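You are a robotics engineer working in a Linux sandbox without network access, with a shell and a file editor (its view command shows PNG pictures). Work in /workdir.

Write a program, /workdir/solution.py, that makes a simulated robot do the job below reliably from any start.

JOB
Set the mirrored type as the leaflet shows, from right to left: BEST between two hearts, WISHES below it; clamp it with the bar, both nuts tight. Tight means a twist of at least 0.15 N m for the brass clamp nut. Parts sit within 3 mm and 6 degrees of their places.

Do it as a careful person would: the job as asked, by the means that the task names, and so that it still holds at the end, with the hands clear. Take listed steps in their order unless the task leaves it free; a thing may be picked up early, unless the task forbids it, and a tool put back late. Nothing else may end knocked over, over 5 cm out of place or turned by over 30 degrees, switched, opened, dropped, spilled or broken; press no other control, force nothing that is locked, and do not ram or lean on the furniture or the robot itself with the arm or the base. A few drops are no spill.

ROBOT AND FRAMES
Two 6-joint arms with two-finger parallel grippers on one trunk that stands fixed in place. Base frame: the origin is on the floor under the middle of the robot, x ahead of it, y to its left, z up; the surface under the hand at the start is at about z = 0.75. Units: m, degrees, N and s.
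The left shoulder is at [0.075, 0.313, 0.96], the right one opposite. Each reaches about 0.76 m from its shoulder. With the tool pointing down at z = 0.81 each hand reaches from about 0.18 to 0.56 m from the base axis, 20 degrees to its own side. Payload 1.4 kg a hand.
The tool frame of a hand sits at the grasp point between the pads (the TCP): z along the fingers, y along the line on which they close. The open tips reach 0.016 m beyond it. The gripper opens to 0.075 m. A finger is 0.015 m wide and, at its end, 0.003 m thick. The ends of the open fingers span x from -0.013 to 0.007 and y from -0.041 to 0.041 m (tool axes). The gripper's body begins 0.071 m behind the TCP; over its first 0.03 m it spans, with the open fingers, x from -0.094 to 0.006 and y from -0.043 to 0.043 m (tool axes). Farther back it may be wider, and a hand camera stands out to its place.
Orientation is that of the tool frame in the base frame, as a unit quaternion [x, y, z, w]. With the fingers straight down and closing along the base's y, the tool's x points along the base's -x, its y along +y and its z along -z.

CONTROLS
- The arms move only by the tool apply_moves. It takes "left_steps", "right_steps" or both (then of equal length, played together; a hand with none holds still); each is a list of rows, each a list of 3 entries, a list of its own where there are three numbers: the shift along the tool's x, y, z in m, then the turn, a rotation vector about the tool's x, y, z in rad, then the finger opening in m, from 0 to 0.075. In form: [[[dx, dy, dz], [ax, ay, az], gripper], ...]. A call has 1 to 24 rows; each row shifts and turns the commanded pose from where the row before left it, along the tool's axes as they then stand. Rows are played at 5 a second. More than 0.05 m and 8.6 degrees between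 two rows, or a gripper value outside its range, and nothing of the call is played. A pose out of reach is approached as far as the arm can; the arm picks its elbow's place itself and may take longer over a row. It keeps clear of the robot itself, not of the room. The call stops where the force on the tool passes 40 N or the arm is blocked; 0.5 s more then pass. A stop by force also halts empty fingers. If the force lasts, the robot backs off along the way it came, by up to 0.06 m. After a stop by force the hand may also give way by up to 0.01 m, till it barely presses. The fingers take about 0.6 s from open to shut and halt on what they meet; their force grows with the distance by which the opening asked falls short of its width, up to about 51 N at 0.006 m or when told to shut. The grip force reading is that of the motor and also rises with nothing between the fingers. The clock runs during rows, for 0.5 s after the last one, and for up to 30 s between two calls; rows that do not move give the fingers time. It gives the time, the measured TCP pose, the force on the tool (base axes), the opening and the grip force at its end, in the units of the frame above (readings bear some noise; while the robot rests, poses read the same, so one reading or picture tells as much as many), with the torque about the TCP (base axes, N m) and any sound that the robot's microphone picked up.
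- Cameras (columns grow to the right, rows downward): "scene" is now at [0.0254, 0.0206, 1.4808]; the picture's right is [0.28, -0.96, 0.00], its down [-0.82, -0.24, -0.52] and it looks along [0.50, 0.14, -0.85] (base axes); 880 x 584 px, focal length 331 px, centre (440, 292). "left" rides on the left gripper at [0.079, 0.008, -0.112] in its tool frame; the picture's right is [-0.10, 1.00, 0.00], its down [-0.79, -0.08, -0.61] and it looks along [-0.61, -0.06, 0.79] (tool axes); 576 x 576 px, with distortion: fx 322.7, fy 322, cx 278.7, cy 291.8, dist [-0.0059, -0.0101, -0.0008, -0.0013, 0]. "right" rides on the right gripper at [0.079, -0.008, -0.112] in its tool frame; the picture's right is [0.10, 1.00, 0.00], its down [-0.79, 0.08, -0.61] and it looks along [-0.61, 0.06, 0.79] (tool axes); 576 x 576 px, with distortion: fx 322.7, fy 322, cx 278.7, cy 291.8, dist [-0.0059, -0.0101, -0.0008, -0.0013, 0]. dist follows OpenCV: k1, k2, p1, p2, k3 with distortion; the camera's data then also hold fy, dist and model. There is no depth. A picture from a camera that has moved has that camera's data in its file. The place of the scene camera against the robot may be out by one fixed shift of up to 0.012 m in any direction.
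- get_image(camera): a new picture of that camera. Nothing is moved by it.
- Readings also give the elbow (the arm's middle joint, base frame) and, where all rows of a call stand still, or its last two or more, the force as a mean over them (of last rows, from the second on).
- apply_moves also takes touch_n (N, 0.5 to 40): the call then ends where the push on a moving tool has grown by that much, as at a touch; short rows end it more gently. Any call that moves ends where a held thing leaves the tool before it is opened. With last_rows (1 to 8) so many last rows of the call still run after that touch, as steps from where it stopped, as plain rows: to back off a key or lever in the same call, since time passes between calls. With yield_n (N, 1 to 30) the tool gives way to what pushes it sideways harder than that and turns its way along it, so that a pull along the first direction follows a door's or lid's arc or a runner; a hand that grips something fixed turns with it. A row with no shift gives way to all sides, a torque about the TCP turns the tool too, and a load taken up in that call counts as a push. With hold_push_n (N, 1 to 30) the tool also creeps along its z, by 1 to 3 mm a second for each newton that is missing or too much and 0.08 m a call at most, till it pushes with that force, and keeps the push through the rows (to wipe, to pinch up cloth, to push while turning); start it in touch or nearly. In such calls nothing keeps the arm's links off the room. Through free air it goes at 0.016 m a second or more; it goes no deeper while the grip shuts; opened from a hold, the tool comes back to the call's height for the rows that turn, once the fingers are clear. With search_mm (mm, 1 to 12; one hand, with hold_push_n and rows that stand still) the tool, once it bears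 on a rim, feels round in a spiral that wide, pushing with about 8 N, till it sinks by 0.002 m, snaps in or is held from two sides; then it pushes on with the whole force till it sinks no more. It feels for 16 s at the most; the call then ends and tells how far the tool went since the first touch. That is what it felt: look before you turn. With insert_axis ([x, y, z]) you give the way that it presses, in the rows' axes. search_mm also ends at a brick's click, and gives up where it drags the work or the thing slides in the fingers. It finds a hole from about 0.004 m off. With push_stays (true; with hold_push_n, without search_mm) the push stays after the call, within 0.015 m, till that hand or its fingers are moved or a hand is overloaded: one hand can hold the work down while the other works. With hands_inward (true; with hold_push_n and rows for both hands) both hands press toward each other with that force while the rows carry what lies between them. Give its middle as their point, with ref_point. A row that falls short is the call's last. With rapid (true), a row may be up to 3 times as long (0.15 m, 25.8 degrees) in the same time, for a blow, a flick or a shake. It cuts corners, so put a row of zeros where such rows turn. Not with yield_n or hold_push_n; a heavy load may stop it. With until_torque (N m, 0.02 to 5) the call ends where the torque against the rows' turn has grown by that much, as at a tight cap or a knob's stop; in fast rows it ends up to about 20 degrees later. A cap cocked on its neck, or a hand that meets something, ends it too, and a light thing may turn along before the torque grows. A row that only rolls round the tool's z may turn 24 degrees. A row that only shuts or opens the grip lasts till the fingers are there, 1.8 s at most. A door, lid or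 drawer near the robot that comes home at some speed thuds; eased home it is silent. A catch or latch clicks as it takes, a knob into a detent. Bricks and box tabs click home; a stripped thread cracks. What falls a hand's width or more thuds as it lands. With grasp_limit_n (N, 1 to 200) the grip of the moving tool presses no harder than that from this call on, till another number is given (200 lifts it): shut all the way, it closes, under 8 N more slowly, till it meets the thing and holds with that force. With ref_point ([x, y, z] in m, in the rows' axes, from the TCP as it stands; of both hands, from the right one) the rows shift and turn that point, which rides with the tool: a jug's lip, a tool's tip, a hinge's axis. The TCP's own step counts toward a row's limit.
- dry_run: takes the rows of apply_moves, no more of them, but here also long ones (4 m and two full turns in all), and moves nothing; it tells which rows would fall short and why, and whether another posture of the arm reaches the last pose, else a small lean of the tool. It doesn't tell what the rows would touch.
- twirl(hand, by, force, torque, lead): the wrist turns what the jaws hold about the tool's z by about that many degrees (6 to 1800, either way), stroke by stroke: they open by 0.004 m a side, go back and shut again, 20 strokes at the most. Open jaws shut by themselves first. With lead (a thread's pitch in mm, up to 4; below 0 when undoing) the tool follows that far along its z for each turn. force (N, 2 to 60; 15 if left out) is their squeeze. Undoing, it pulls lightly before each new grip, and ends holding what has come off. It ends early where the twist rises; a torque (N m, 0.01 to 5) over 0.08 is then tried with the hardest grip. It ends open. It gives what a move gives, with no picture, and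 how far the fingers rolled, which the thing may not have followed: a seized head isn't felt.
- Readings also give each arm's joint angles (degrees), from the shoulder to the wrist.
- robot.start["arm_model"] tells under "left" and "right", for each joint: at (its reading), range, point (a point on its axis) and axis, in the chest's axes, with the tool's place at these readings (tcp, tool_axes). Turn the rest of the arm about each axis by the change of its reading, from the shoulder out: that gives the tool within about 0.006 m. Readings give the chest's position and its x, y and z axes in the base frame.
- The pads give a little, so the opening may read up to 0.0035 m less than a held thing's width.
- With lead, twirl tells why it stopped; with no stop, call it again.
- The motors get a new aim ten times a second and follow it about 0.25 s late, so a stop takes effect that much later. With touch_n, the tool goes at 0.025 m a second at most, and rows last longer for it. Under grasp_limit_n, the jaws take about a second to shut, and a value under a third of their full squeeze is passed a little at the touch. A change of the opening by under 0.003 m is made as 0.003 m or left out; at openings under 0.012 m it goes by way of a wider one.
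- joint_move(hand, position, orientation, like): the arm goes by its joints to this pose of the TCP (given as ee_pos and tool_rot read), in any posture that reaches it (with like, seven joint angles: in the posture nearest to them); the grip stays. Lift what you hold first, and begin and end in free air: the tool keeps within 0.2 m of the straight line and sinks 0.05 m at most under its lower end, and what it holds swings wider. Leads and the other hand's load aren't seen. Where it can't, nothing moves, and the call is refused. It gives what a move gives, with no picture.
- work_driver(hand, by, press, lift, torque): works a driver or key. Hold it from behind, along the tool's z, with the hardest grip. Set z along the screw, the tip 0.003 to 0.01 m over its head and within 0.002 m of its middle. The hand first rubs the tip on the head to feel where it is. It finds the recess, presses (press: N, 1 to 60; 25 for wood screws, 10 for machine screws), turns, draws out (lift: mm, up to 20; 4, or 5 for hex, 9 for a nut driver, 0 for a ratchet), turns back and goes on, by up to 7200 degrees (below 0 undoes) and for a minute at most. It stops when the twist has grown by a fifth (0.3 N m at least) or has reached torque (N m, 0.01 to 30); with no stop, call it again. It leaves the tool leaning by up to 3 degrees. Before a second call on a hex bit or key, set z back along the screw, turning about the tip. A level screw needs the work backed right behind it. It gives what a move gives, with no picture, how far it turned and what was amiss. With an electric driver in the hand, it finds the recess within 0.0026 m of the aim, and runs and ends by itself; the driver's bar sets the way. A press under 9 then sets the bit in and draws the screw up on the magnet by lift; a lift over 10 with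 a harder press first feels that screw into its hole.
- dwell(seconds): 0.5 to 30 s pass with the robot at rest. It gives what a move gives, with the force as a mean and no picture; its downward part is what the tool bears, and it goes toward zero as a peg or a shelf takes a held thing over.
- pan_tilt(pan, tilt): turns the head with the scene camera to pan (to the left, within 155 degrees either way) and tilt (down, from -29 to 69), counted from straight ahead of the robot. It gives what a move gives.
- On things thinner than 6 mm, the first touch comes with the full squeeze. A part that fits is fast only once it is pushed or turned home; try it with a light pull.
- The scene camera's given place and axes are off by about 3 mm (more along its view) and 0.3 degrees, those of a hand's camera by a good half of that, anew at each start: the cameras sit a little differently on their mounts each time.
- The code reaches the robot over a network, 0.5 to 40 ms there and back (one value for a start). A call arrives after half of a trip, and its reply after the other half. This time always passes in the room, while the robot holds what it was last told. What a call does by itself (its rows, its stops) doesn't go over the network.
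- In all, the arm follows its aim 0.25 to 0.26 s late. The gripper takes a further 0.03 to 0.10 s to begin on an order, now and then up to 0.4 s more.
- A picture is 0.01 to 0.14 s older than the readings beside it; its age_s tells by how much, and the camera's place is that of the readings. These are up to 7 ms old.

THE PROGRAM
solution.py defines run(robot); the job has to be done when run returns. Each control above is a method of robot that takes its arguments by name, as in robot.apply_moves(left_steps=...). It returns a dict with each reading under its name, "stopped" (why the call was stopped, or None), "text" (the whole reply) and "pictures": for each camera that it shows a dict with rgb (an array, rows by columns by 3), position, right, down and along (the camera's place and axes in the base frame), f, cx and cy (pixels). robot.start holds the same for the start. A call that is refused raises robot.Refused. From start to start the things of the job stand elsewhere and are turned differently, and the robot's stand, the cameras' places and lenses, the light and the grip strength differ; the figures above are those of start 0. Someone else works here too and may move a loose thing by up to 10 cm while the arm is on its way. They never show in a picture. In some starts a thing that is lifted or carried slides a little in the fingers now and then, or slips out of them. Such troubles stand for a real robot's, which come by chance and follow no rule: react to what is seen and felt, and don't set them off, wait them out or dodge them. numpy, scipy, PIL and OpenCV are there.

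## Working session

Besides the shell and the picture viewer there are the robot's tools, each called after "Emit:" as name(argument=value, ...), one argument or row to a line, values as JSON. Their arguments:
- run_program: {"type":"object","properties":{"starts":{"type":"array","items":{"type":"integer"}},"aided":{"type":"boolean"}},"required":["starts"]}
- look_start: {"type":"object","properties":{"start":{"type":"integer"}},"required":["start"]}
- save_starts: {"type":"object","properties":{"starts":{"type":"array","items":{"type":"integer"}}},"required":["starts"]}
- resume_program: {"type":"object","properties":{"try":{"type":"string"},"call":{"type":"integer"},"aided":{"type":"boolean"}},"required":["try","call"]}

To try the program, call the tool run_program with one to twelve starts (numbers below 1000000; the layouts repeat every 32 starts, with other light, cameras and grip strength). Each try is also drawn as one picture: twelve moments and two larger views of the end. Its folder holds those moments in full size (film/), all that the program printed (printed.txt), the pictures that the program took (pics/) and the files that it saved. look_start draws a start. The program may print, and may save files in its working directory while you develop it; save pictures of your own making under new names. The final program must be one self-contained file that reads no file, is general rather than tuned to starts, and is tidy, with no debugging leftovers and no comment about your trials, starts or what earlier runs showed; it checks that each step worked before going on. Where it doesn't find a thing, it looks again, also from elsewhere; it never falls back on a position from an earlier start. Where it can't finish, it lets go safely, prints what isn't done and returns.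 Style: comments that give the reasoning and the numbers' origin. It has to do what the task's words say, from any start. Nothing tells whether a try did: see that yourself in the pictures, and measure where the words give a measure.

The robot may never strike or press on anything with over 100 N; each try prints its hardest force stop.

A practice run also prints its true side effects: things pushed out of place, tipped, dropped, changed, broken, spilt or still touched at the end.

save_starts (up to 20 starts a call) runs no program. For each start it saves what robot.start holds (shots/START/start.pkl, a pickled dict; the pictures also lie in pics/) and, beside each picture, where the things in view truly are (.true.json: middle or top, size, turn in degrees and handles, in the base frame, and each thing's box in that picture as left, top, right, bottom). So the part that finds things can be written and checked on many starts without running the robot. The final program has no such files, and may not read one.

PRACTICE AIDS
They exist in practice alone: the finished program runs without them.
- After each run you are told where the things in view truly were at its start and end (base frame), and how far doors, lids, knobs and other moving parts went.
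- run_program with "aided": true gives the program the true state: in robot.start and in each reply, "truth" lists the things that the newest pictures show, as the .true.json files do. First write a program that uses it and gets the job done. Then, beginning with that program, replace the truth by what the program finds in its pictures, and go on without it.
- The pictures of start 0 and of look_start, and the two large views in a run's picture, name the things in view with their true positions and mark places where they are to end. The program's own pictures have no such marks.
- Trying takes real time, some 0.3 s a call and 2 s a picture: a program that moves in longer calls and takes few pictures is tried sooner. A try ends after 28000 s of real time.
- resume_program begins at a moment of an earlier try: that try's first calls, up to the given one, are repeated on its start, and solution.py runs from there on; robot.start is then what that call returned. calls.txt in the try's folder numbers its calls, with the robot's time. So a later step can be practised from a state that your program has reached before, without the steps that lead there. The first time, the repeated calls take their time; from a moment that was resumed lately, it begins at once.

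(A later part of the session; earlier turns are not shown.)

```bash
cd /workdir; cat src/l_handle.py src/m_type.py
```

```text
# ---------------------------------------------------------------- taking and putting down

class Changed(Failure):
    """A part isn't where or what it was thought to be, so the plan is made anew."""


class Lost(Failure):
    """A part has to be looked for anew."""

    def __init__(self, part, why="isn't where it should be"):
        super().__init__(f"the {part.name} {why}")
        self.part = part


def check_place(view, part, reach=0.014):
    """Finds the part anew in a close view. Returns the support."""
    trace(view)
    moves = np.column_stack([square(reach, 1 * MM), np.zeros(len(square(reach, 1 * MM)))])
    poses = np.array([pose(about(EZ, turn) @ part.pose[:3, :3], part.pose[:3, 3]) for turn in range(-15, 16, 5)])
    scores = sweep([view], type(part), poses, moves) - 0.04 * np.linalg.norm(moves, axis=1) / reach
    starts = [part.pose] + [shifted(poses[k], moves[scores[k].argmax()]) for k in np.argsort(-scores.max(1))[:3]]
    if isinstance(part, Bar):      # its long edges fit as well after it has been moved lengthwise
        starts.append(slid([view], part.pose, 110))
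    trials = []
    for start in starts:
        trial = copy.copy(part)
        trial.pose = start
        # One view tells little about the range; the height is known better from what the part lies on.
        trials.append((refine(trial, [view], loose(3 - 2.2 * np.abs(start[2, :3]), 2 + 4 * np.abs(start[2, :3]))), trial))
    merit, trial = max(trials, key=lambda t: t[0])
    if merit > 0.5:
        part.pose, part.glyph, part.evidence, part.merit = settled(trial), trial.glyph, trial.evidence, merit
    return merit


def descend(hand, T, gap=None, heights=(0.025, 0.012, 0.0)):
    for height in heights:
        hand.steer(lifted(T, height), gap)


def take(move, world, part):
    hand, before, glyph = move.hand, part.pose, part.glyph
    hand.travel(lifted(before @ move.approach, HOVER), world, min(OPEN, move.width + 0.035))
    if check_place(hand.look(), part) < 0.5:
        raise Lost(part)
    if isinstance(part, Nut):      # keep the grip's heading, whatever the turn of the fitted frame
        spins = np.array([part.pose @ pose(about(EZ, turn)) for turn in range(0, 360, 3)])
        part.pose = spins[np.argmin([angle(spin, before) for spin in spins])]
    T = part.pose @ move.approach
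    spare = world.clearance(np.array([T, lifted(T, 0.015)]), move.width + SLACK, [part]).min()
    if (part.glyph != glyph or angle(before, part.pose) > 12 or distance(before, part.pose) > 0.02
            or hand.room(T) < 4 or spare < -1.5 * MM):
        raise Changed(f"the {part.name} lies otherwise than it seemed")
    descend(hand, T, move.width + SLACK)
    if distance(hand.pose, T) > 3 * MM:
        hand.steer(T)
    off = inv(T) @ hand.pose
    dbg('   reached', off[:3, 3] * 1000)
    if distance(hand.pose, T) > 4 * MM:      # the fingers have come down on something
        raise Lost(part)
    hand.play([0.0] * 3)
    if not -4 * MM < hand.opening - move.width < 1.5 * MM:
        dbg('   opening', hand.opening)
        let_go(hand, max(move.width, hand.opening))
        raise Lost(part)
    # The fingers centre the part and turn it square to them; the rest stays as it was reached.
    hand.grip = move.grip @ pose(rotation(rotvec(off[:3, :3]) * EY), off[:3, 3] * [1, 0, 1])
    hand.part, hand.width = part, move.width
    world.parts.remove(part)
    hand.go(lifted(hand.aim, HOVER), shift=0.02)
    check_held(hand, hand.look(), part.pose[2, :3])


def check_held(hand, view, known=np.zeros(3)):
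    """Fits the grip to the view. known is a direction in the part's frame along which the grip is
    well known already, such as that of its height as it was taken."""
    part, grip = hand.part, hand.grip
    if not hand.holding:
        raise Failure(f"the {part.name} has slipped out of the {hand.name} hand")
    view = copy.copy(view)
    view.free, view.nearness = np.ones_like(view.free), None
    view.free[385:] = 0
    trace(view)
    half = hand.width / MM / 2
    fingers = placed(grip, [box((-60, side * (half + 0.3), -60), (6.5, side * (half + 9), 16)) for side in (-1, 1)])
    shown = copy.copy(part)
    shown.edges = lambda eye: (lambda edges: edges[in_sight(edges[:, :3], eye, fingers)])(part.edges(eye))
    closing = np.abs(grip[:3, 1])
    expected = view.tool @ inv(grip)

    def fitted(start, mm, degrees):
        sigma = loose(np.minimum(mm - (mm - 0.7) * closing, mm - (mm - 0.5) * np.abs(known)), 0.5 + degrees * closing)
        shown.pose = fit_pose([view], shown.edges, start, sigma, (4, 3, 2, 2), prior=start)[0]
        return support(shown, [view]), shown.pose

    if isinstance(part, Bar):
        expected = slid([view], expected)
    merit, T = fitted(expected, 1.0 + 1.5 * np.linalg.norm(known), 2)
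    if merit < 0.6:      # it has slid or turned between the fingers
        moves = square(0.010, 1 * MM) @ view.tool[:3, [0, 2]].T
        poses = np.array([expected @ pose(about(grip[:3, 1], turn)) for turn in range(-24, 25, 4)])
        scores = sweep([view], type(part), poses, moves) - 0.05 * np.linalg.norm(moves, axis=1) / 0.010
        for k in np.argsort(-scores.max(1))[:4]:
            other = fitted(shifted(poses[k], moves[scores[k].argmax()]), 2.5, 3)
            if other[0] > merit + 0.1:
                merit, T = other
    hand.grip = inv(T) @ view.tool
    return merit


def let_go(hand, width, slack=SLACK):
    """Takes the load off the arm, opens and rises."""
    hand.go(hand.biased(hand.pose))
    hand.play([], width + slack)
    hand.part = None
    hand.go(lifted(hand.aim, HOVER), shift=0.015)


def set_aside(hand, world):
    """A move that puts what the hand holds down on the desk in any stance."""
    places, costs = stopovers(world, hand.part)
    tools = places @ hand.grip
    costs = costs + strain(hand, tools)
    near = np.flatnonzero(np.isfinite(costs))
    # Where the fingers stick out under the part, they come down on the desk before it does.
    for height in (3 * MM, 8 * MM) if len(near) else ():
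        total = costs[near] + crowding(world, lifted(tools[near], height), hand.width + SLACK, hand.part)
        if np.isfinite(total.min()):
            return Move(total.min(), hand, hand.grip, hand.grip, hand.width, *places[[near[total.argmin()]] * 2])
    raise Failure(f"there is no place to put the {hand.part.name} down")


def put_down(move, world):
    hand, part = move.hand, move.hand.part
    hand.travel(lifted(move.release @ hand.grip, HOVER), world)
    check_held(hand, hand.look())
    # The tool keeps its planned lean, as a part that has turned in the fingers lies no worse for it.
    T = pose((move.release @ move.grip)[:3, :3] @ hand.grip[:3, :3].T)
    T = resting(part, T[:3, :3], move.release[:3, 3], world.floor(move.release[:3, 3])) @ hand.grip
    descend(hand, T, heights=(0.025, 0.012, 0.003))
    hand.play([hand.bearing(T, T[:3, 3], -push * EZ) for push in (0, 1.5, 2.5)])
    part.pose = move.stopover
    world.parts.append(part)
    let_go(hand, move.width)
    hand.play([], min(OPEN, move.width + 0.035))
    if check_place(hand.look(), part) < 0.5:
        raise Lost(part)
# ---------------------------------------------------------------- setting the type
# A pocket is only 0.35 mm a side larger than a block's foot, less than the arm can be steered to. So
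# the block comes down tilted, with one corner first and some millimetres inside the pocket. It is
# pushed into the pocket's corner, set upright and pressed home. That corner is the near left one:
# the block then leans away from those already set.

SEAT = 9.5 * MM                                        # a set block's middle over the chase's top
CORNER = np.array([-FOOT_HALF, WIDTH_HALF, -15]) * MM
LETTER_PLAY = 1.6                                      # mm; a set letter shows no farther from its place
INSIDE = np.array([4.5, 4.5])                          # mm; along y it may just brush the next block


def seat(k):
    return pose(pos=POCKETS[k] + SEAT * EZ)


def full_tilt(world, k):
    """Degrees about x and y. With these the corner sinks 3.5 mm before the foot meets the far rims.
    The 4 mm to a block on the left leave room for less."""
    return np.array([7 if k % 6 < 5 and k + 1 in world.type else 12, 9])


def cornered(k, inside, height, tilt, twist=0.0):
    """A block's pose in the chase's frame: its leading corner so many mm inside of its place and over
    the chase's top."""
    R = about(EZ, twist) @ about(EX, -tilt[0]) @ about(EY, -tilt[1])
    corner = POCKETS[k] + CORNER * [1, 1, 0] + np.array([inside[0], -inside[1], height]) * MM
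    return pose(R, corner - R @ CORNER)


def setting_costs(hands, world, part, k):
    """Of each grip for setting the block in pocket k; an I may go in either way round."""
    grips, options = GRIPS[Block], []
    neighbours = [one for block in world.type.values() for one in block.boxes]
    across = grips.widths == Block.jaws[0].width * MM      # only across the body is there room for the fingers
    for turn in (np.eye(4), HALF_TURN)[:1 + (part.glyph in ("I", None))]:
        T, besides = world.chase @ seat(k) @ turn, np.full(grips.costs.shape, np.inf)
        # The fingers widen toward the hand, and 3 mm off they would come down on the next block.
        spare = finger_room(T @ grips.tools[across], (2 * BODY_HALF - 6) * MM, neighbours) / MM
        besides[across] = np.where(spare > 1.5, np.clip((4 - spare) / 3, 0, 1), np.inf)
        tilted = world.chase @ cornered(k, INSIDE, 0, full_tilt(world, k)) @ turn @ grips.tools
        options.append(grip_costs(hands, world, part, T, 6 * MM, besides)
                       + 0.5 * np.array([strain(hand, tilted) for hand in hands]) + 0.6 * obliqueness(hands[0], tilted) ** 4)
    return np.min(options, 0)


def see_chase(view, world, hand):
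    """Updates world.seen to what this view shows, and tells whether it showed the chase."""
    filled = list(world.type)
    bodies = [one for k in filled for one in placed(seat(k), Block.shape)]
    bare = chase_edges(2.5 * MM, filled)

    def edges(eye):
        found = [bare(eye)]
        for k in filled:
            block = Block(None)
            block.glyph = TEXT[k]
            own = block.edges(eye - seat(k)[:3, 3])
            found.append(own[own[:, 2] > 0] + np.append(seat(k)[:3, 3], np.zeros(4)))
        found = np.concatenate(found)
        return found[in_sight(found[:, :3], eye, bodies)] if bodies else found

    hidden = world.studs + [one for part in world.parts if not (part.home and isinstance(part, Block)) for one in part.boxes]
    if hand.part is not None:
        hidden += placed(view.tool @ inv(hand.grip), hand.part.shape)
    view, fits = view.without(hidden), []
    # From close by, the fit's radius of 6 pixels is only 2 mm.
    for shift in sorted(square(4 * MM, 4 * MM) @ [EX, EY], key=np.linalg.norm):
        fits.append(fit_pose([view], edges, shifted(world.seen, shift), loose((3, 3, 1.5), 0.4), (6, 4, 3, 2, 2), world.seen))
        if fits[-1][1] > 0.75:
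            break
    T, share, count = max(fits, key=lambda f: f[1])
    dbg('   chase', (T - world.chase)[:3, 3] * 1000, '%.2f' % share, count, len(fits))
    if share > 0.5 and count > 40:
        world.seen = T
    return world.seen is T


def letter_miss(view, T, glyph):
    """How far, in mm, the letter shows from where the pose T puts it; nan where it is hidden."""
    px = view.project(apply(T, FACE))
    if not view.sees(px[8:-8, 8:-8], 1).all():
        return np.nan
    match = cv2.matchTemplate(view.sample(view.smooth[..., 1], px), TEMPLATES[glyph], cv2.TM_CCOEFF_NORMED)
    peak = np.unravel_index(match.argmax(), match.shape) - (np.array(match.shape) - 1) / 2
    return np.hypot(*peak) * FACE_STEP / MM if match.max() > 0.65 else 9.0


def type_misses(view, world, hand):
    """By pocket. Seen from 30 degrees aside, a block that stands on the rim shows 3.5 mm off."""
    if not see_chase(view, world, hand):
        return {}
    misses = {k: letter_miss(view, world.seen @ seat(k), TEXT[k]) for k in world.type}
    dbg('   misses', ' '.join('%d:%.1f' % m for m in misses.items()))
    return {k: miss for k, miss in misses.items() if np.isfinite(miss)}


# Rows of the push into the corner: force in N, and the corner's aim. Wood on steel has a friction of
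# about 1, so a slanting push would stick at the first wall: it goes left first, then toward the robot.
CORNER_PUSH = [((0, 1.5, -3), (4.5, 3)), ((0, 3, -3), (4.5, 0.5)), ((0, 4.5, -3), (4.5, -2)), ((-1, 6, -3), (3.5, -3)),
               ((-2.5, 4.5, -3), (2, -2)), ((-4, 3, -3), (0, -1)), ((-5.5, 2, -3), (-2, 0)), ((-6, 2, -3), (-3, 0)),
               ((-4.5, 4.5, -3), (-1, -1)), ((-4, 4, -3), (0, 0))]
# Rows that set it upright and press it home: force, the corner's height, share of the tilt, twist.
RIGHTING = [((-3, 3, -3), -4, 0.8, 0), ((-3, 3, -3), -4, 0.6, 0), ((-3, 3, -3), -4, 0.4, 0), ((-3, 3, -3), -5, 0.25, 0),
            ((-2, 2, -4), -5, 0.1, 0), ((-1, 1, -6), -6, 0, 0), ((0, 0, -8), -6, 0, 2), ((0, 0, -8), -6, 0, -2),
            ((0, 0, -10), -6, 0, 0), ((0, 0, -10), -6, 0, 0)] + [((0, 0, -3), -6, 0, 0)] * 3


def set_block(hand, world, k):
    part, tilt = hand.part, full_tilt(world, k)
    if part.glyph == "I":
        tools = np.array([world.chase @ cornered(k, INSIDE, 0, tilt) @ turn @ hand.grip for turn in (np.eye(4), HALF_TURN)])
        costs = strain(hand, tools) + crowding(world, lifted(tools, 4 * MM), hand.width, part)
        hand.grip = HALF_TURN @ hand.grip if costs[1] < costs[0] else hand.grip

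    def tool(inside, height):
        return world.seen @ cornered(k, inside, height, tilt) @ hand.grip

    def pressing(force, inside, height, share=1.0, twist=0.0):
        block = world.seen @ cornered(k, inside, height, share * tilt, twist)
        point = apply(block, CORNER * ([1, 1, 1] if share else [0, 0, 1]))
        return hand.bearing(block @ hand.grip, point, world.seen[:3, :3] @ force)

    def corner():
        return (apply(inv(world.seen) @ hand.pose @ inv(hand.grip), CORNER) - POCKETS[k] - CORNER * [1, 1, 0]) / MM

    hand.travel(tool((2, 0), 32), world)
    for aside in ((0, 0), (0, 2), (2, 0), (0, -2), (-1.5, 0)):
        view = hand.look()
        merit = check_held(hand, view)
        see_chase(view, world, hand)
        inside = INSIDE + aside
        # It passes the top of its neighbour, 24 mm high, without coming closer to it.
        for where, height in ((inside * [1, 0], 24), (inside * [1, 0.2], 13), (inside, 4)):
            hand.steer(tool(where, height))
        dbg('   hover', '%.2f' % merit, (inv(tool(inside, 4)) @ hand.pose)[:3, 3] * 1000)
        note(hand, 'above', world.seen, k)
        hand.play([pressing((0, 0, 0), inside, height) for height in (1, -2, -4, -6, -6.5)])
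        note(hand, 'land', world.seen, k)
        if corner()[2] < 0.5:
            hand.play([pressing(force, where, -3.5) for force, where in CORNER_PUSH])
            note(hand, 'corner', world.seen, k)
            hand.play([pressing(force, (0, 0), *rest) for force, *rest in RIGHTING])
            note(hand, 'press', world.seen, k)
            view = hand.look()
            see_chase(view, world, hand)
            grip = hand.grip
            merit = check_held(hand, view)
            off, hand.grip = (inv(world.seen @ seat(k)) @ view.tool @ inv(hand.grip))[:3, 3] / MM, grip
            sight = unit(apply(inv(world.seen @ seat(k)), view.camera[:3, 3]))
            across = np.linalg.norm(np.cross(off, sight))
            dbg('   verdict', '%.1f' % corner()[2], off, '%.1f %.2f' % (across, merit))
            # The rim is at 0 and the pocket's floor at -6; the arm tells the height to about 2 mm.
            if corner()[2] < (-2 if across < 1.2 and sight[2] < 0.9 else -3.3) and (across < 2.5 or merit < 0.55):
                break
        # Straight up, and clear of the next block, which friction would lift out.
        here = hand.biased(hand.pose)
        clear = shifted(here, np.clip(-corner()[1] - 1, 0, 4) * MM * EY + 3 * MM * EZ)
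        hand.play(hand.line(hand.aim, here) + hand.line(here, clear, 0.003) + hand.line(clear, shifted(clear, 0.03 * EZ), 0.008))
        hand.go(hand.biased(tool((2, 0), 32)))
    else:
        raise Failure(f"the {part.name} didn't go into its pocket")
    part.pose, part.pocket, part.home = world.chase @ seat(k), k, True
    world.parts.append(part)
    let_go(hand, hand.width, 6 * MM)
```

```bash
cd /workdir; cat src/n_bar.py src/o_nuts.py
```

```text
# ---------------------------------------------------------------- the bar
# It is held near one end. That end's hole goes over its stud first, whose tapered tip finds it from
# 1.7 mm off. As the bar is then levelled, the rows of type lead the other hole to its stud.

STUD_HEIGHT = (STUD_TOP_Z - CHASE_Z) / MM
NEAR_HOLE = np.array([0, STUD_Y / MM - BAR_GRIP, -4]) * MM
BAR_SEAT = 2                                           # mm; its underside lies on the blocks' feet


def spot_bar(view, world):
    """Where the head's camera may show the bar, a dark red strip: the pixels of its two ends."""
    outline = rectangle(11 * MM, 120 * MM, 0)
    edges = np.concatenate([edge_points(outline, kind, 10 * MM) for kind in (DARKER, REDDER)])
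    guesses = [world.chase @ pose(about(EZ, yaw), [x, y, 0]) for x in (-0.14, -0.02, 0.1) for y in np.arange(-0.24, 0.25, 0.12)
               for yaw in range(0, 180, 3)]
    T = search_picture(view, guesses, 26, lambda eye: edges)[0]
    return view.project(apply(T, [[0, 0.12, 0], [0, -0.12, 0]]))


def bar_between(a, b):
    along = unit(a - b)
    across = unit(np.cross(along, EZ))
    return pose(np.stack([across, along, np.cross(across, along)], 1), (a + b) / 2 + along * BAR_GRIP * MM)


def fit_bar(views, world, starts):
    """The bar that fits these close views best, with its support as its merit."""
    views = [view.without([one for part in world.parts for one in part.boxes if one[0][2, 3] > starts[0][2, 3]]) for view in views]
    for view in views:
        trace(view)
    bars = [Bar(T) for T in starts]
    for bar in bars:
        bar.pose = fit_pose(views, bar.edges, bar.pose, loose(8, 4), (10, 7, 5, 3, 2))[0]
    bar = max(bars, key=lambda bar: support(bar, views))
    bar.pose = slid(views, bar.pose, 40)
    bar.merit = refine(bar, views)
    # If it lies level, its height is known better from what it lies on: the rests, the board or the desk.
    ends = apply(bar.pose, [[0, 0, 0], OTHER_END[:3, 3]])
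    for z in (CHASE_Z, BOARD_Z + 4 * MM, DESK_Z + 4 * MM):
        if np.abs(ends[:, 2] - z).max() < 4 * MM:
            bar.pose = bar_between(*(ends * [1, 1, 0] + z * EZ))
            bar.merit = refine(bar, views, loose((3, 3, 0.1), (0.05, 0.05, 2)))
    return bar


def over_studs(side, height, tilt=0.0, aside=(0, 0), twist=0.0):
    """The bar's pose in the chase's frame: the nearer hole so many mm over the chase's top and beside
    the stud on this side, and the far end raised by tilt degrees."""
    R = about(EZ, twist + 90 * (1 - side)) @ about(EX, -tilt)
    return pose(R, np.array([aside[0], side * STUD_Y / MM + aside[1], height]) * MM - R @ NEAR_HOLE)


def laying_costs(hands, world, bar):
    """Of each grip for laying the bar; the fingers turn it square, however tipped they came."""
    seats = [world.chase @ over_studs(side, BAR_SEAT + 1) for side in (1, -1)]
    costs = np.min([grip_costs(hands, world, bar, T, 6 * MM) for T in seats], 0)
    costs += 1.5 * obliqueness(hands[0], seats[0] @ GRIPS[Bar].tools) ** 2
    return np.repeat(costs[..., ::len(Bar.tips)], len(Bar.tips), -1)


def lay_bar(hand, world):
    bar = hand.part
    side = min((1, -1), key=lambda s: strain(hand, (world.chase @ over_studs(s, BAR_SEAT) @ hand.grip)[None])[0])

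    def tool(*where):
        return world.seen @ over_studs(side, *where) @ hand.grip

    def pressing(push, *where):
        return hand.bearing(tool(*where), apply(world.seen @ over_studs(side, *where), NEAR_HOLE), -push * EZ)

    def hole_height():
        return apply(inv(world.seen) @ hand.pose @ inv(hand.grip), NEAR_HOLE)[2] / MM

    def note_(tag):
        rel = inv(world.seen) @ hand.pose @ inv(hand.grip)
        dbg('   ' + tag, (apply(rel, NEAR_HOLE) - [0, side * STUD_Y, 0]) * 1000, (apply(rel @ OTHER_END, NEAR_HOLE) + [0, side * STUD_Y, 0]) * 1000, np.degrees(rotvec(over_studs(side, 0)[:3, :3].T @ rel[:3, :3])), hand.opening, truth(hand, 'bar'))

    hand.travel(tool(STUD_HEIGHT + 22, 8), world)
    for aside in ((0, 0), (0, 0), (0, -2), (0, 2), (1.5, 0), (-1.5, 0)):
        for height in (15, 9):
            hand.steer(tool(STUD_HEIGHT + height, 8, aside))
        view = hand.look()
        dbg('   held', check_held(hand, view))
        see_chase(view, world, hand)
        hand.steer(tool(STUD_HEIGHT + 3, 8, aside))
        note_('hover')
        hand.play([pressing(push, height, 8, aside) for push, height in ((0, 22), (0, 20), (0.5, 18), (1, 17), (2, 16), (2, 16))])
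        note_('land')
        if hole_height() < STUD_HEIGHT - 1.5:
            hand.play([pressing(2, height, tilt) for height, tilt in ((14, 7), (12, 6), (10, 5), (8, 4), (6, 3), (4, 2), (2, 1), (2, 0), (2, 0))])
            note_('level')
            hand.play([pressing(4, 2, tilt, (0, 0), twist) for tilt, twist in ((-1, 1.5), (-1, -1.5), (-1, 0), (0, 0), (0, 0))])
            note_('press')
            if hole_height() < BAR_SEAT + 5:
                break
        hand.go(hand.biased(tool(STUD_HEIGHT + 22, 8)), shift=0.01)
    else:
        raise Failure("the bar didn't go over its stud")
    bar.pose, bar.home = world.chase @ over_studs(side, BAR_SEAT), True
    world.parts.append(bar)
    let_go(hand, hand.width, 6 * MM)
# ---------------------------------------------------------------- the nuts
# A hand that points straight down hardly reaches the studs, so it may lean, and it turns the nut in
# strokes round the stud's axis rather than round its own. Heights are those of a nut's middle.

NUT_START = STUD_HEIGHT + 5      # mm; it lies on the stud's tip
NUT_CAUGHT = 20.8                # the tip has centred it, and it lies on the thread's first turn
NUT_SEAT = BAR_SEAT + 8 + 5      # it lies on the bar
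PITCH = 1.0                      # mm a turn
NUT_WIDTH = 24 * MM
TIGHT = 0.28                     # N m as read; 0.15 are asked for, and friction adds 0.05 to 0.1
JAW_STEP = 15                    # degrees between a nut's jaws
FLIP = pose(about(EX, 180))


def on_stud(side, height, yaw=0.0, aside=(0, 0)):
    return pose(about(EZ, yaw), np.array([aside[0], side * STUD_Y / MM + aside[1], height]) * MM)


def strokes(costs):
    """From costs by hand and heading, those of clockwise strokes by length (1 to 10 steps), hand and first heading."""
    worst = np.maximum.accumulate([np.roll(costs, step, 1) for step in range(11)])[1:]
    return worst + (3.0 / np.arange(1, 11)).reshape(-1, *[1] * costs.ndim)


def arc(start, end):
    """The turns of a stroke's rows, the first being that of its beginning."""
    return np.linspace(start, end, int(abs(end - start) / 7.6) + 2)


def starting_costs(hands, world, nut, side):
    """Of each grip for putting the nut on the stud and giving it a first stroke, either face up."""
    options = []
    for flip in (np.eye(4), FLIP):
        T = world.chase @ on_stud(side, NUT_CAUGHT) @ flip
        costs = grip_costs(hands, world, nut, T) + 1.5 * obliqueness(hands[0], T @ GRIPS[Nut].tools) ** 2
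        options.append(strokes(costs).min((0, 2), keepdims=True)[0] + 0 * GRIPS[Nut].widths[:, None, None])
    return np.min(options, 0)


def start_nut(hand, world, side):
    """If the nut lands beside the stud's tip, the first stroke makes it wander till it drops over it."""
    nut = hand.part
    if hand.grip[2, 2] > 0:
        hand.grip = FLIP @ hand.grip
    tools = np.array([world.chase @ on_stud(side, NUT_CAUGHT, yaw) @ hand.grip for yaw in range(0, 360, JAW_STEP)])
    costs = strokes((strain(hand, tools) + crowding(world, tools, hand.width + SLACK, nut))[None])[:, 0]
    if not np.isfinite(costs.min()):
        raise Failure("there is no room to put the nut on")
    steps, first = np.unravel_index(costs.argmin(), costs.shape)
    first, length = first * JAW_STEP, (steps + 1) * JAW_STEP
    dbg('   first stroke', first, length, costs.min())

    def tool(height, turn, aside=(0, 0)):
        return world.seen @ on_stud(side, height, first - turn, aside) @ hand.grip

    def pressing(push, *where):
        return hand.bearing(tool(*where), apply(world.seen, [0, side * STUD_Y, STUD_HEIGHT * MM]), -push * EZ)

    def caught():
        return (inv(world.seen) @ hand.pose @ inv(hand.grip))[2, 3] / MM < (NUT_START + NUT_CAUGHT) / 2

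    def note_(tag):
        rel = inv(world.seen) @ hand.pose @ inv(hand.grip)
        dbg('   ' + tag, (rel[:3, 3] - [0, side * STUD_Y, 0]) * 1000, rel[:3, 2], '%.1f' % heading(rel[:3, 0]), hand.opening, hand.reply[hand.name + '_ft_torque'], truth(hand, 'nut'), hand.reply.get('sound'))

    hand.travel(tool(NUT_START + 25, 0), world)
    for aside in ((0, 0), (0, 0), (2, 0), (-2, 0), (0, 2), (0, -2)):
        for height in (16, 9):
            hand.steer(tool(NUT_START + height, 0, aside))
        view = hand.look()
        dbg('   held', check_held(hand, view))
        see_chase(view, world, hand)
        hand.steer(tool(NUT_START + 3, 0, aside))
        note_('hover')
        hand.play([pressing(push, NUT_START + height, 0, aside) for height, push in ((1, 0), (-1, 0), (-2, 1), (-3, 2), (-3, 2.5))])
        note_('land')
        early = caught()
        try:
            hand.play([pressing(2.5, NUT_START - 3, turn, aside) for turn in arc(0, length)[1:]])
        except Failure:
            if not (hand.holding and caught()):
                raise
        note_('forth')
        if caught():
            break
        # A nut that has taken the thread after all doesn't follow a light pull.
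        before = hand.pose
        hand.go(hand.biased(shifted(before, 8 * MM * EZ)), shift=0.004)
        note_('pull')
        if hand.pose[2, 3] < before[2, 3] + 1.5 * MM:
            break
        hand.play(hand.line(hand.aim, hand.biased(tool(NUT_START + 20, length)), 0.01)
                  + [hand.joints(hand.biased(tool(NUT_START + 25, turn)))[0] for turn in arc(length, 0)[1:]])
    else:
        raise Failure("the nut didn't go onto its stud")
    nut.side, nut.height, nut.home = side, NUT_CAUGHT - PITCH * length / (360 if early else 720), True
    nut.pose = world.chase @ on_stud(side, nut.height)
    world.parts.append(nut)
    let_go(hand, hand.width)


def choose_strokes(hands, world, nut):
    """The hand, its grip at a stroke's beginning, and the stroke's length in degrees."""
    costs = strokes(grip_costs(hands, world, nut, world.chase @ on_stud(nut.side, NUT_CAUGHT)))
    if not np.isfinite(costs.min()):
        raise Failure("there is no room to turn the nut")
    steps, h, j, k, v = np.unravel_index(costs.argmin(), costs.shape)
    return hands[h], GRIPS[Nut].tools[j, k, v], (steps + 1) * JAW_STEP


def nut_shows(view, world, nut):
    """The support for the nut being on its stud."""
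    view = view.without([one for part in world.parts if isinstance(part, Block) for one in part.boxes])
    trace(view)
    trial = Nut(None)
    trial.fine = Nut.fine[Nut.fine[:, 6] == ANY]      # the stud fills its hole
    merits = []
    for height in (nut.height - 2, nut.height, nut.height + 2):
        trial.pose = fit_pose([view], trial.edges, world.seen @ on_stud(nut.side, height), loose((0.5, 0.5, 2), 0.3), (4, 3, 2))[0]
        merits.append(support(trial, [view]))
    return max(merits)


def turn_nut(hand, world, nut, grip, length, down_to):
    """Turns the nut till it is tight or, by the count of its turns, down to that height. Returns
    the twist that it has withstood three times."""
    gap, twists = NUT_WIDTH + SLACK + 2 * MM, [0.0] * 3

    def tool(turn, lift=0.0):      # the fingertips stay 2.5 mm over the bar
        return world.seen @ on_stud(nut.side, max(nut.height, NUT_SEAT + 0.5) + lift, -turn) @ grip

    def at(turn, lift=0.0):
        return hand.joints(hand.biased(tool(turn, lift)))[0]

    def note_(tag):
        rel = inv(world.seen) @ hand.pose @ inv(grip)
        dbg('   ' + tag, '%.1f' % -heading(rel[:3, 0]), rel[:3, 3] * 1000 - [0, nut.side * 108, 0], 'dq6 %.2f' % np.degrees(hand.q - inverse(hand.name, hand.command)[0])[5], 'M', hand.reply[hand.name + '_ft_torque'][2], hand.reply[hand.name + '_gripper_force'], hand.opening, [t for t in truth(hand, 'clamp') if abs(t[0][1] - 108 * nut.side) < 9 or abs(t[0][1]) < 9] if tag[0] != 's' else '', hand.reply.get('sound'))

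    hand.travel(tool(0, 30), world, gap)
    for lift in (18, 10):
        hand.steer(tool(0, lift))
    for stroke in itertools.count():
        if stroke % 5 == 0:
            view = hand.look()
            see_chase(view, world, hand)
            dbg('   shows %.2f' % nut_shows(view, world, nut))
            if stroke == 0 and nut_shows(view, world, nut) < 0.4:
                raise Lost(nut)
            hand.steer(tool(0, 4))
        end, turn, loaded = min(length, (nut.height - down_to) / PITCH * 360), 0.0, 0
        # The seat is soft: the twist builds up over half a turn. There it is read every few degrees, and the
        # grip is taken anew before the fingers, which slip at 0.3 to 0.5 N m, have rolled off the rim.
        free = nut.height - PITCH * end / 360 > NUT_SEAT + 0.3
        if not free:
            hand.steer(tool(0, 1))
        path = [at(0, 1), at(0), at(0), 0.0]
        while turn < end and loaded < 4 and sorted(twists)[-3] < TIGHT:
            turns = arc(turn, end if free else min(end, turn + (12 if max(twists[-3:]) > 0.17 else 30)))
            hand.play(path + [at(ahead) for ahead in turns[1:]])
            if not -4 * MM < hand.opening - NUT_WIDTH < 1.5 * MM:
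                let_go(hand, NUT_WIDTH)
                raise Failure("the fingers didn't close on the nut")
            path, turn = [], turns[-1]
            twists.append(hand.reply[hand.name + "_ft_torque"][2])
            loaded += twists[-1] > 0.17
            note_('stroke %d %.2f' % (stroke, nut.height - PITCH * turn / 360))
        nut.height -= PITCH * turn / 360
        if sorted(twists)[-3] >= TIGHT or nut.height < down_to + 0.05 or stroke > 30:
            break
        hand.steer(tool(0, 4), gap, by_way_of=[tool(back, 5) for back in arc(turn, 0)[:-1]])
    hand.play([gap] + hand.line(hand.aim, lifted(hand.aim, HOVER), 0.015))
    note_('end')
    return sorted(twists)[-3]
```

```bash
cd /workdir; cat src/y_job.py src/z_run.py dev/devlog.py dev/x_main.py
```

```text
# ---------------------------------------------------------------- the job

class Job:
    def __init__(self, robot):
        self.robot, self.world = robot, None
        self.hands = [Hand(robot, name) for name in HANDS]
        self.busy = None
        self.searches = 0                     # of the whole desk
        self.tried = collections.Counter()    # how often a hand has taken a block to a pocket

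    def use(self, hand):
        """Only one arm is over the desk's middle at a time."""
        for other in self.hands:
            if other is not hand:
                other.park(self.world)
        if hand is not None and hand is not self.busy:
            hand.reply = max((one.reply for one in self.hands), key=lambda reply: reply["clock"])
            hand.resync()
        self.busy = hand

    def prepare(self):
        for hand in self.hands:
            hand.play(hand.swing(hand.q, hand.joints(hand.parking)[0]))
            hand.parked = True
        self.world = World(find_chase(self.robot))
        for hand in self.hands:
            self.use(hand)
            calibrate(hand, self.world)

    def look_at(self, spots, most):
        """Views of these spots, each taken with the arm on its side."""
        views, middle = [], self.world.chase[1, 3] / 2
        self.world.unseen = placed(self.world.chase, [box((-250, -420, -50), (190, 420, 22))])
        try:
            for hand in sorted(self.hands, key=lambda h: h.parked):
                own = spots[(spots[:, 1] - middle) * hand.side >= 0]
                if len(own) > 0.2 * len(spots):
                    self.use(hand)
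                    hand.tag = 'survey'
                    views += look_over(hand, self.world, own, most=most)
        finally:
            self.world.unseen = []
        return views

    def search(self, spots, most=12):
        found = discover(self.look_at(spots, most), self.world, spots)
        dbg('   found', [(p.name, '%.2f' % p.merit, ((inv(self.world.chase) @ p.pose)[:2, 3] * 1000).round().astype(int).tolist()) for p in found])
        return found

    def search_desk(self):
        """The first search leaves out the chase, and each one the leaflet."""
        spots = desk_grid(self.world.chase, (-0.23, 0.16), (-0.39, 0.39))
        x, y, _ = apply(inv(self.world.chase), spots).T
        self.searches += 1
        self.search(spots[((x < 0.11) | (y < 0.17)) & ((np.abs(x) > 0.06) | (np.abs(y) > 0.13) | (self.searches > 1))])

    def search_near(self, point):
        """Someone may have moved a thing by 10 cm, and a dropped one rolls about as far."""
        x, y, _ = apply(inv(self.world.chase), point)
        self.search(desk_grid(self.world.chase, (max(x - 0.12, -0.24), min(x + 0.12, 0.17)), (y - 0.12, y + 0.12)), most=5)

    def loose(self, kind, glyph=None):
        """The parts that may be the wanted one: unread blocks are stood up till the letter shows.
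        Where there is none, or only a doubtful one, the desk is searched again."""
        while True:
            parts = [part for part in self.world.parts if isinstance(part, kind) and not part.home]
            sure = [part for part in parts if part.merit > 0.45]
            for some in (sure, parts)[:1 + (self.searches > 3)]:
                wanted = [part for part in some if part.glyph == glyph] or [part for part in some if part.glyph is None]
                if wanted:
                    return wanted
            if self.searches > 5:
                raise Failure(f"no {glyph or kind.__name__.lower()} was found")
            self.search_desk()

    def search_bar(self):
        """The head's camera shows roughly where it is, and a hand's camera how it lies."""
        for pan, tilt in HEAD_AIMS:
            self.use(None)
            self.robot.pan_tilt(pan=pan, tilt=tilt)
            overview = View(self.robot.get_image(camera="scene")["pictures"]["scene"])
            ends = spot_bar(overview, self.world)
            # Each end may lie on the desk, on the board, on the rests or on the type.
            options = [[overview.on_plane(end, CHASE_Z + z * MM) for z in (0, -17, -8, 28)] for end in ends]
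            bar = fit_bar(self.look_at(np.linspace(options[0][0], options[1][0], 9), 4), self.world,
                          [bar_between(a, b) for a, b in itertools.product(*options)])
            dbg('   bar %.2f' % bar.merit, (inv(self.world.chase) @ bar.pose)[:3, 3] * 1000, bar.pose[:3, 1], bar.pose[:3, 2])
            if bar.merit > 0.5:
                self.world.parts.append(bar)
                return bar
        raise Failure("the bar was not found")

    def recover(self, failure):
        """Frees the busy hand and finds out where the part in question is now."""
        hand, lost, where = self.busy, None, None
        if isinstance(failure, Lost):
            lost, where = failure.part, failure.part.pose[:3, 3]
            self.world.parts.remove(lost)
            self.world.doubts.append(lost.pose)
        if hand is not None:
            if hand.part is not None and not hand.holding:
                lost, where, hand.part = hand.part, hand.pose[:3, 3], None
            if hand.part is None and hand.gap == 0:
                hand.play([max(hand.opening, 0.02) + SLACK])
            if hand.pose[2, 3] < CHASE_Z + 0.06:
                hand.go(lifted(hand.aim, HOVER), shift=0.015)
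            if hand.part is not None:
                put_down(set_aside(hand, self.world), self.world)
        if lost is not None and not isinstance(lost, Bar):
            self.search_near(where)

    def attempt(self, step, tries):
        """Repeats a step till it reports that it is done."""
        failure = Failure("it took too many moves")
        for _ in range(tries):
            try:
                if step():
                    return
            except Changed as changed:
                dbg('   changed:', changed)
                failure = changed
            except Failure as error:
                failure = error
                for _ in range(3):
                    dbg('   FAIL:', error)
                    try:
                        self.recover(error)
                        break
                    except Failure as again:
                        error = again
        raise failure

    def bring(self, parts, homing, direct=True):
        """Makes the best next move with one of these parts. Returns the hand if it now holds the part
        ready to go home, or None after a stopover."""
        moves = [(plan(self.hands, self.world, part, homing(part), direct), part) for part in parts]
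        move, part = min(moves, key=lambda m: m[0].cost + 10 * max(0.0, 0.65 - m[1].merit))
        if not np.isfinite(move.cost):
            raise Lost(part, "is out of reach")
        C = self.world.chase
        dbg('##', part.name, move.hand.name, 'cost %.2f' % move.cost, 'at', ((inv(C) @ part.pose)[:3, 3] * 1000).round(), 'up', part.pose[2, :3], 'z', (part.pose @ move.approach)[2, :3], 'w %.1f' % (move.width * 1000), 'home' if move.stopover is None else ('stop', ((inv(C) @ move.stopover)[:2, 3] * 1000).round(), move.release[2, :3]), 't=%d' % max(h.reply['clock'] for h in self.hands))
        self.use(move.hand)
        move.hand.tag = 'take'
        take(move, self.world, part)
        dbg('   took %.2f' % part.merit, (inv(move.hand.grip) @ move.grip)[:3, 3] * 1000, '%.1f' % angle(move.hand.grip, move.grip), move.hand.opening)
        if move.stopover is None:
            return move.hand
        move.hand.tag = 'put'
        put_down(move, self.world)
        dbg('   put', part.name, '%.2f' % part.merit, (part.pose - move.stopover)[:3, 3] * 1000, '%.1f' % angle(part.pose, move.stopover))
        return None

    # ---- the steps; each call makes one move and tells whether the step is done

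    def fetch(self):
        """Parts behind the board can't be reached past the set type, so they come to the front first."""
        later = copy.copy(self.world)
        later.behind = later.behind + [one for k in range(12) for one in placed(later.chase @ seat(k), Block.shape)]
        for part in self.world.parts:
            wanted = not isinstance(part, Bar) and part.glyph in TEXT + [None] and part.merit > 0.6
            if wanted and apply(inv(later.chase), part.pose[:3, 3])[0] > CHASE_HALF[0]:
                now, then = (grip_costs(self.hands, world, part, part.pose).min() for world in (self.world, later))
                if np.isfinite(now) and then > now + 0.3:
                    self.bring([part], lambda part: np.zeros((2,) + GRIPS[type(part)].costs.shape), direct=False)
                    return False
        return True

    def fill(self, k):
        if k in self.world.type:
            return True
        tried = np.array([1.5 * self.tried[hand, k] for hand in self.hands]).reshape(-1, 1, 1, 1)
        hand = self.bring(self.loose(Block, TEXT[k]), lambda part: setting_costs(self.hands, self.world, part, k) + tried)
        if hand is None:
            return False
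        hand.tag = 'set%d' % k
        self.tried[hand, k] += 1
        set_block(hand, self.world, k)
        hand.tag = 'proof'
        hand.travel(shifted(hand.aim, 0.015 * EZ - 0.11 * EX), self.world)
        misses = type_misses(hand.look(), self.world, hand)
        dbg('   SET', k, truth_of(hand, self.world.chase, k))
        if k not in misses or max(misses.values()) > LETTER_PLAY:
            self.proofread()
        return True

    def proofread(self):
        """Looks at the type from several sides; a block that doesn't sit in its pocket counts as lost."""
        misses = collections.defaultdict(list)
        for view in self.look_at(apply(self.world.chase, POCKETS)[list(self.world.type)], 4):
            for k, miss in type_misses(view, self.world, self.busy).items():
                misses[k].append(miss)
        for k, seen in misses.items():
            if np.median(seen) > LETTER_PLAY:
                raise Lost(self.world.type[k])
        return True

    def clamp(self):
        bar = next((part for part in self.world.parts if isinstance(part, Bar)), None) or self.search_bar()
        if bar.home:
            return self.check_bar(bar)
        costs = []
        for _ in range(2):
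            bar.pose = bar.pose @ OTHER_END
            costs.append((grip_costs(self.hands, self.world, bar, bar.pose) + laying_costs(self.hands, self.world, bar)).min())
        bar.pose = bar.pose @ OTHER_END if costs[0] < costs[1] else bar.pose
        hand = self.bring([bar], lambda part: laying_costs(self.hands, self.world, part))
        if hand is not None:
            hand.tag = 'bar'
            lay_bar(hand, self.world)
        return False

    def check_bar(self, bar):
        """An end that has stayed on its stud's tip lies 19 mm too high."""
        self.world.parts.remove(bar)
        views = self.look_at(apply(self.world.chase, [[0, y * STUD_Y, 0] for y in (-1, -0.8, 0.8, 1)]), 2)
        starts = [self.world.chase @ over_studs(side, BAR_SEAT, tilt) for side, tilt in ((1, 0), (1, 5), (-1, 5))]
        seen = fit_bar(views, self.world, starts)
        ends = apply(inv(self.world.chase) @ seen.pose, [NEAR_HOLE, apply(OTHER_END, NEAR_HOLE)]) / MM
        dbg('   bar check %.2f' % seen.merit, ends.ravel(), truth(self.busy, 'bar'))
        if seen.merit > 0.4 and ends[:, 2].max() < BAR_SEAT + 8 and np.abs(np.abs(ends[:, :2]) - [0, STUD_Y / MM]).max() < 5:
            self.world.parts.append(bar)
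            return True
        if seen.merit > 0.5:
            self.world.parts.append(seen)
        return False

    def screw(self, side, tight):
        """One nut alone would lever the bar up on the other side, so the first is only run down at first."""
        nut = next((part for part in self.world.parts if isinstance(part, Nut) and part.home and part.side == side), None)
        if nut is None:
            hand = self.bring(self.loose(Nut), lambda part: starting_costs(self.hands, self.world, part, side))
            if hand is not None:
                hand.tag = 'nut'
                start_nut(hand, self.world, side)
            return False
        hand, grip, length = choose_strokes(self.hands, self.world, nut)
        dbg('## turn', side, hand.name, length, grip[:3, 2], grip[:3, 3] * 1000, 't=%d' % max(h.reply['clock'] for h in self.hands))
        self.use(hand)
        hand.tag = 'turn'
        nut.height = max(nut.height, NUT_SEAT - 1)
        twist = turn_nut(hand, self.world, nut, grip, length, NUT_SEAT + (-3 if tight else 0.4))
        return twist > 0.8 * TIGHT or (not tight and nut.height < NUT_SEAT + 0.5)

    # ---- the job's parts

    def survey(self):
        self.search_bar()
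        self.search_desk()
        self.attempt(self.fetch, 10)

    def set_type(self):
        """A block that turns out not to sit is set anew, so there may be more than twelve rounds."""
        for _ in range(18):
            empty = [k for k in range(12) if k not in self.world.type]
            if empty:
                self.attempt(lambda: self.fill(empty[0]), 14)
            else:
                self.attempt(lambda: len(self.world.type) < 12 or self.proofread(), 3)
                if len(self.world.type) == 12:
                    return
        raise Failure("blocks keep leaving their pockets")

    def lay_bar(self):
        self.attempt(self.clamp, 14)

    def tighten(self):
        for side, tight in ((-1, False), (1, True), (-1, True)):
            self.attempt(lambda: self.screw(side, tight), 12)

    def finish(self):
        """Puts down what is still held and takes both hands out of the way."""
        if self.world is not None:
            if self.busy is not None and (self.busy.part is not None or self.busy.gap == 0):
                self.recover(None)
            self.use(None)
def run(robot):
    job = Job(robot)
    steps = [("finding the chase", job.prepare), ("finding the parts", job.survey), ("setting the type", job.set_type),
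             ("laying the bar", job.lay_bar), ("tightening the nuts", job.tighten)]
    try:
        while steps:
            steps[0][1]()
            steps.pop(0)
        print("The type is set and clamped, and both nuts are tight.")
    except (Failure, robot.Refused) as failure:
        print(f"Not done: {', '.join(name for name, _ in steps)} ({failure}).")
    try:
        job.finish()
    except (Failure, robot.Refused) as failure:
        print(f"Not done: clearing the hands ({failure}).")
import pickle, builtins
_LOG=[];_JOB=[]
_TXT=open('dev.txt','w',buffering=1)
def dbg(*a):
    with np.printoptions(precision=2,suppress=True,linewidth=200): print(*a,file=_TXT)
_look=Hand.look
def _logged_look(self,*a,**k):
    v=_look(self,*a,**k)
    v.index=len(_LOG)
    rec=dict(hand=self.name,camera=v.camera.copy(),tool=v.tool.copy(),given=v.given,q=v.q,gap=self.opening,errors=self.errors.copy(),mount=self.mount,focal=v.focal,centre=v.centre,dist=v.dist,tag=getattr(self,'tag',''),clock=self.reply['clock'],truth=self.reply.get('truth'))
    if _JOB: rec['parts']=[(type(p).__name__,p.pose.copy(),p.glyph) for p in _JOB[0].world.parts]+([(type(self.part).__name__,v.tool@inv(self.grip),self.part.glyph)] if self.part is not None else [])
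    if _JOB: rec['seen']=_JOB[0].world.seen
    rec['grip']=self.grip if self.part is not None else None;rec['width']=self.width
    _LOG.append(rec)
    rec['png']=cv2.imencode('.png',v.rgb[...,::-1],[cv2.IMWRITE_PNG_COMPRESSION,1])[1]
    with open('views.pkl','ab') as f: pickle.dump(rec,f)
    rec.pop('png')
    return v
Hand.look=_logged_look
import os
def dev_job(robot):
    job=Job(robot);H,C=dev_setup(robot,{h.name:h for h in job.hands});job.world=World(C);_JOB.append(job)
    return job
def dev_setup(robot,H=None):
    """calibration cached per start"""
    key='/workdir/dev/cache/%s.pkl'%'_'.join('%.4f'%x for x in list(robot.start['pictures']['left']['position'])+list(robot.start['pictures']['scene']['position']))
    H=H or {n:Hand(robot,n) for n in HANDS}
    for h in H.values(): h.play(h.swing(h.q,h.joints(h.parking)[0]));h.parked=True
    if os.path.exists(key):
        C,st=pickle.load(open(key,'rb'))
        for n in HANDS: H[n].errors,H[n].samples=st[n];H[n].margin=TRAVEL_MARGIN
    else:
        C=find_chase(robot)
        for h in H.values(): h.tag='calib'; calibrate(h,World(C)); h.park(World(C)); h.tag=''; dbg(h.name,len(h.samples),np.degrees(h.errors[:6]),h.errors[6:9]*1000,np.degrees(h.errors[9:12]),h.errors[12:15]*1000)
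        pickle.dump((C,{n:(H[n].errors,H[n].samples) for n in HANDS}),open('cache_'+os.path.basename(key),'wb'))
    pickle.dump(dict(C=C),open('C.pkl','wb'))
    return H,C
_play=Hand.play
def _logged_play(self,*a,**k):
    r=_play(self,*a,**k)
    with open('moves.pkl','ab') as f: pickle.dump(dict(hand=self.name,q=self.q,cmd=inverse(self.name,self.command)[0],F=self.reply[self.name+'_ft_force'],M=self.reply[self.name+'_ft_torque'],stopped=self.reply["stopped"],tag=getattr(self,'tag',''),clock=self.reply['clock'],gap=self.opening),f)
    return r
Hand.play=_logged_play

CH=np.array([(.455,.04),(.505,.04),(.505,-.01),(.505,-.11),(.505,.09),(.455,.09),(.555,-.06)])
def true_chase(C): return np.append(CH[np.argmin(np.linalg.norm(CH-C[:2,3],axis=1))],CHASE_Z)
def truth_of(hand,C,k,reach=.015):
    P=true_chase(C)+POCKETS[k]+[0,0,.009]
    tr=[t for t in hand.reply.get('truth') or [] if 'block' in t['name'] and 'centre' in t and np.linalg.norm(np.array(t['centre'])-P)<reach]
    return [(t['name'].split()[-3],((np.array(t['centre'])-P)*1000).round().astype(int).tolist(),t['tilt'],t['yaw']) for t in tr]
def note(hand,tag,chase,k):
    rel=inv(chase)@hand.pose@inv(hand.grip)
    tr=[t for t in truth_of(hand,chase,k,.04) if np.linalg.norm(np.array(t[1])-(rel[:3,3]-seat(k)[:3,3])*1000)<9]
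    dbg('   '+tag.ljust(6),((apply(rel,CORNER)-POCKETS[k]-CORNER*[1,1,0])*1000).round(1),'rot',np.degrees(rotvec(rel[:3,:3])).round(1),*[('err',(np.array(t[1])-(rel[:3,3]-seat(k)[:3,3])*1000).round(1).tolist(),t[1:]) for t in tr])

import types
def truth(hand,word):
    c=true_chase(_JOB[0].world.chase)
    return [(((np.array(t['centre'])-c)*1000).round().astype(int).tolist(),t['tilt'],t['yaw']) for t in hand.reply.get('truth') or [] if word in t['name'] and 'centre' in t]

def checkpoint(job,name):
    st=dict(hands=[{k:v for k,v in h.__dict__.items() if k not in('robot','blank','part','reply')}|dict(part=None if h.part is None else (type(h.part).__name__,h.part.__dict__)) for h in job.hands],
            parts=[(type(p).__name__,p.__dict__) for p in job.world.parts],searches=job.searches,name=name,C=job.world.chase,seen=job.world.seen,clock=max(h.reply['clock'] for h in job.hands),
            start={'pictures':{h.name:dict(f=h.blank.focal[0],fy=h.blank.focal[1],cx=h.blank.centre[0]+.5,cy=h.blank.centre[1]+.5,dist=h.blank.dist,right=h.blank.given[:3,0],down=h.blank.given[:3,1],along=h.blank.given[:3,2],position=h.blank.given[:3,3]) for h in job.hands},
                   **{h.name+'_ee_pos':h.blank.tool[:3,3] for h in job.hands},**{h.name+'_tool_rot':Rotation.from_matrix(h.blank.tool[:3,:3]).as_quat() for h in job.hands}})
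    pickle.dump(st,open('cp_%s.pkl'%name,'wb'));dbg('CHECKPOINT',name,'t=%.1f'%st['clock'])
def dev_restore(robot,force=None):
    import glob
    best=None
    for f in sorted(glob.glob('/workdir/runs/*/cp_*.pkl')):
        st=pickle.load(open(f,'rb'))
        if abs(st['clock']-robot.start['clock'])<.3 and all(np.linalg.norm(h['command'][:3,3]-robot.start[h['name']+'_ee_pos'])<.02 for h in st['hands']): best=st;dbg('restored',f)
    st=pickle.load(open(force,'rb')) if force else best
    for p in st['start']['pictures'].values(): p.setdefault('rgb',np.zeros((576,576,3),np.uint8))
    job=Job(types.SimpleNamespace(start=st['start']));job.robot=robot
    def mk(kind,d):
        p=globals()[kind](None);p.__dict__.update(d);return p
    W=job.world=World(st['C']);W.seen=st['seen'];W.parts=[mk(*p) for p in st['parts']]
    pickle.dump(dict(C=st['C']),open('C.pkl','wb'))
    for h,d in zip(job.hands,st['hands']):
        h.__dict__.update(d);h.robot=robot;h.reply=robot.start;h.part=None if d['part'] is None else mk(*d['part'])
        if not h.parked: job.busy=h
    job.searches=st.get('searches',1);job.stage=st.get('name')
    _JOB.append(job);return job
import traceback
def _prepare(self):
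    H,C=dev_setup(self.robot,{h.name:h for h in self.hands});self.world=World(C);_JOB.append(self)
Job.prepare=_prepare
def _with_cp(name,label):
    f=getattr(Job,name)
    def g(self,*a):
        r=f(self,*a)
        if r is not False: checkpoint(self,label+''.join(str(x) for x in a))
        return r
    setattr(Job,name,g)
for _n,_l in (('survey','survey'),('fill','fill'),('set_type','type'),('lay_bar','bar'),('screw','screw')): _with_cp(_n,_l)
_run=run
_print=print
def run(robot):
    global print
    print=lambda *a,**k: _print(*a,**k) if k else (_print(*a),_print('>>',*a,file=_TXT))
    try:
        if robot.start['clock']>1:
            job=dev_restore(robot);st=job.stage
            try:
                if st.startswith(('survey','fill')): job.set_type()
                if st.startswith(('survey','fill','type')): job.lay_bar()
                job.tighten();print('DONE')
            except Failure as e: print('GAVE UP',e)
            job.finish()
        else: _run(robot)
    except Exception: dbg(traceback.format_exc());raise
```

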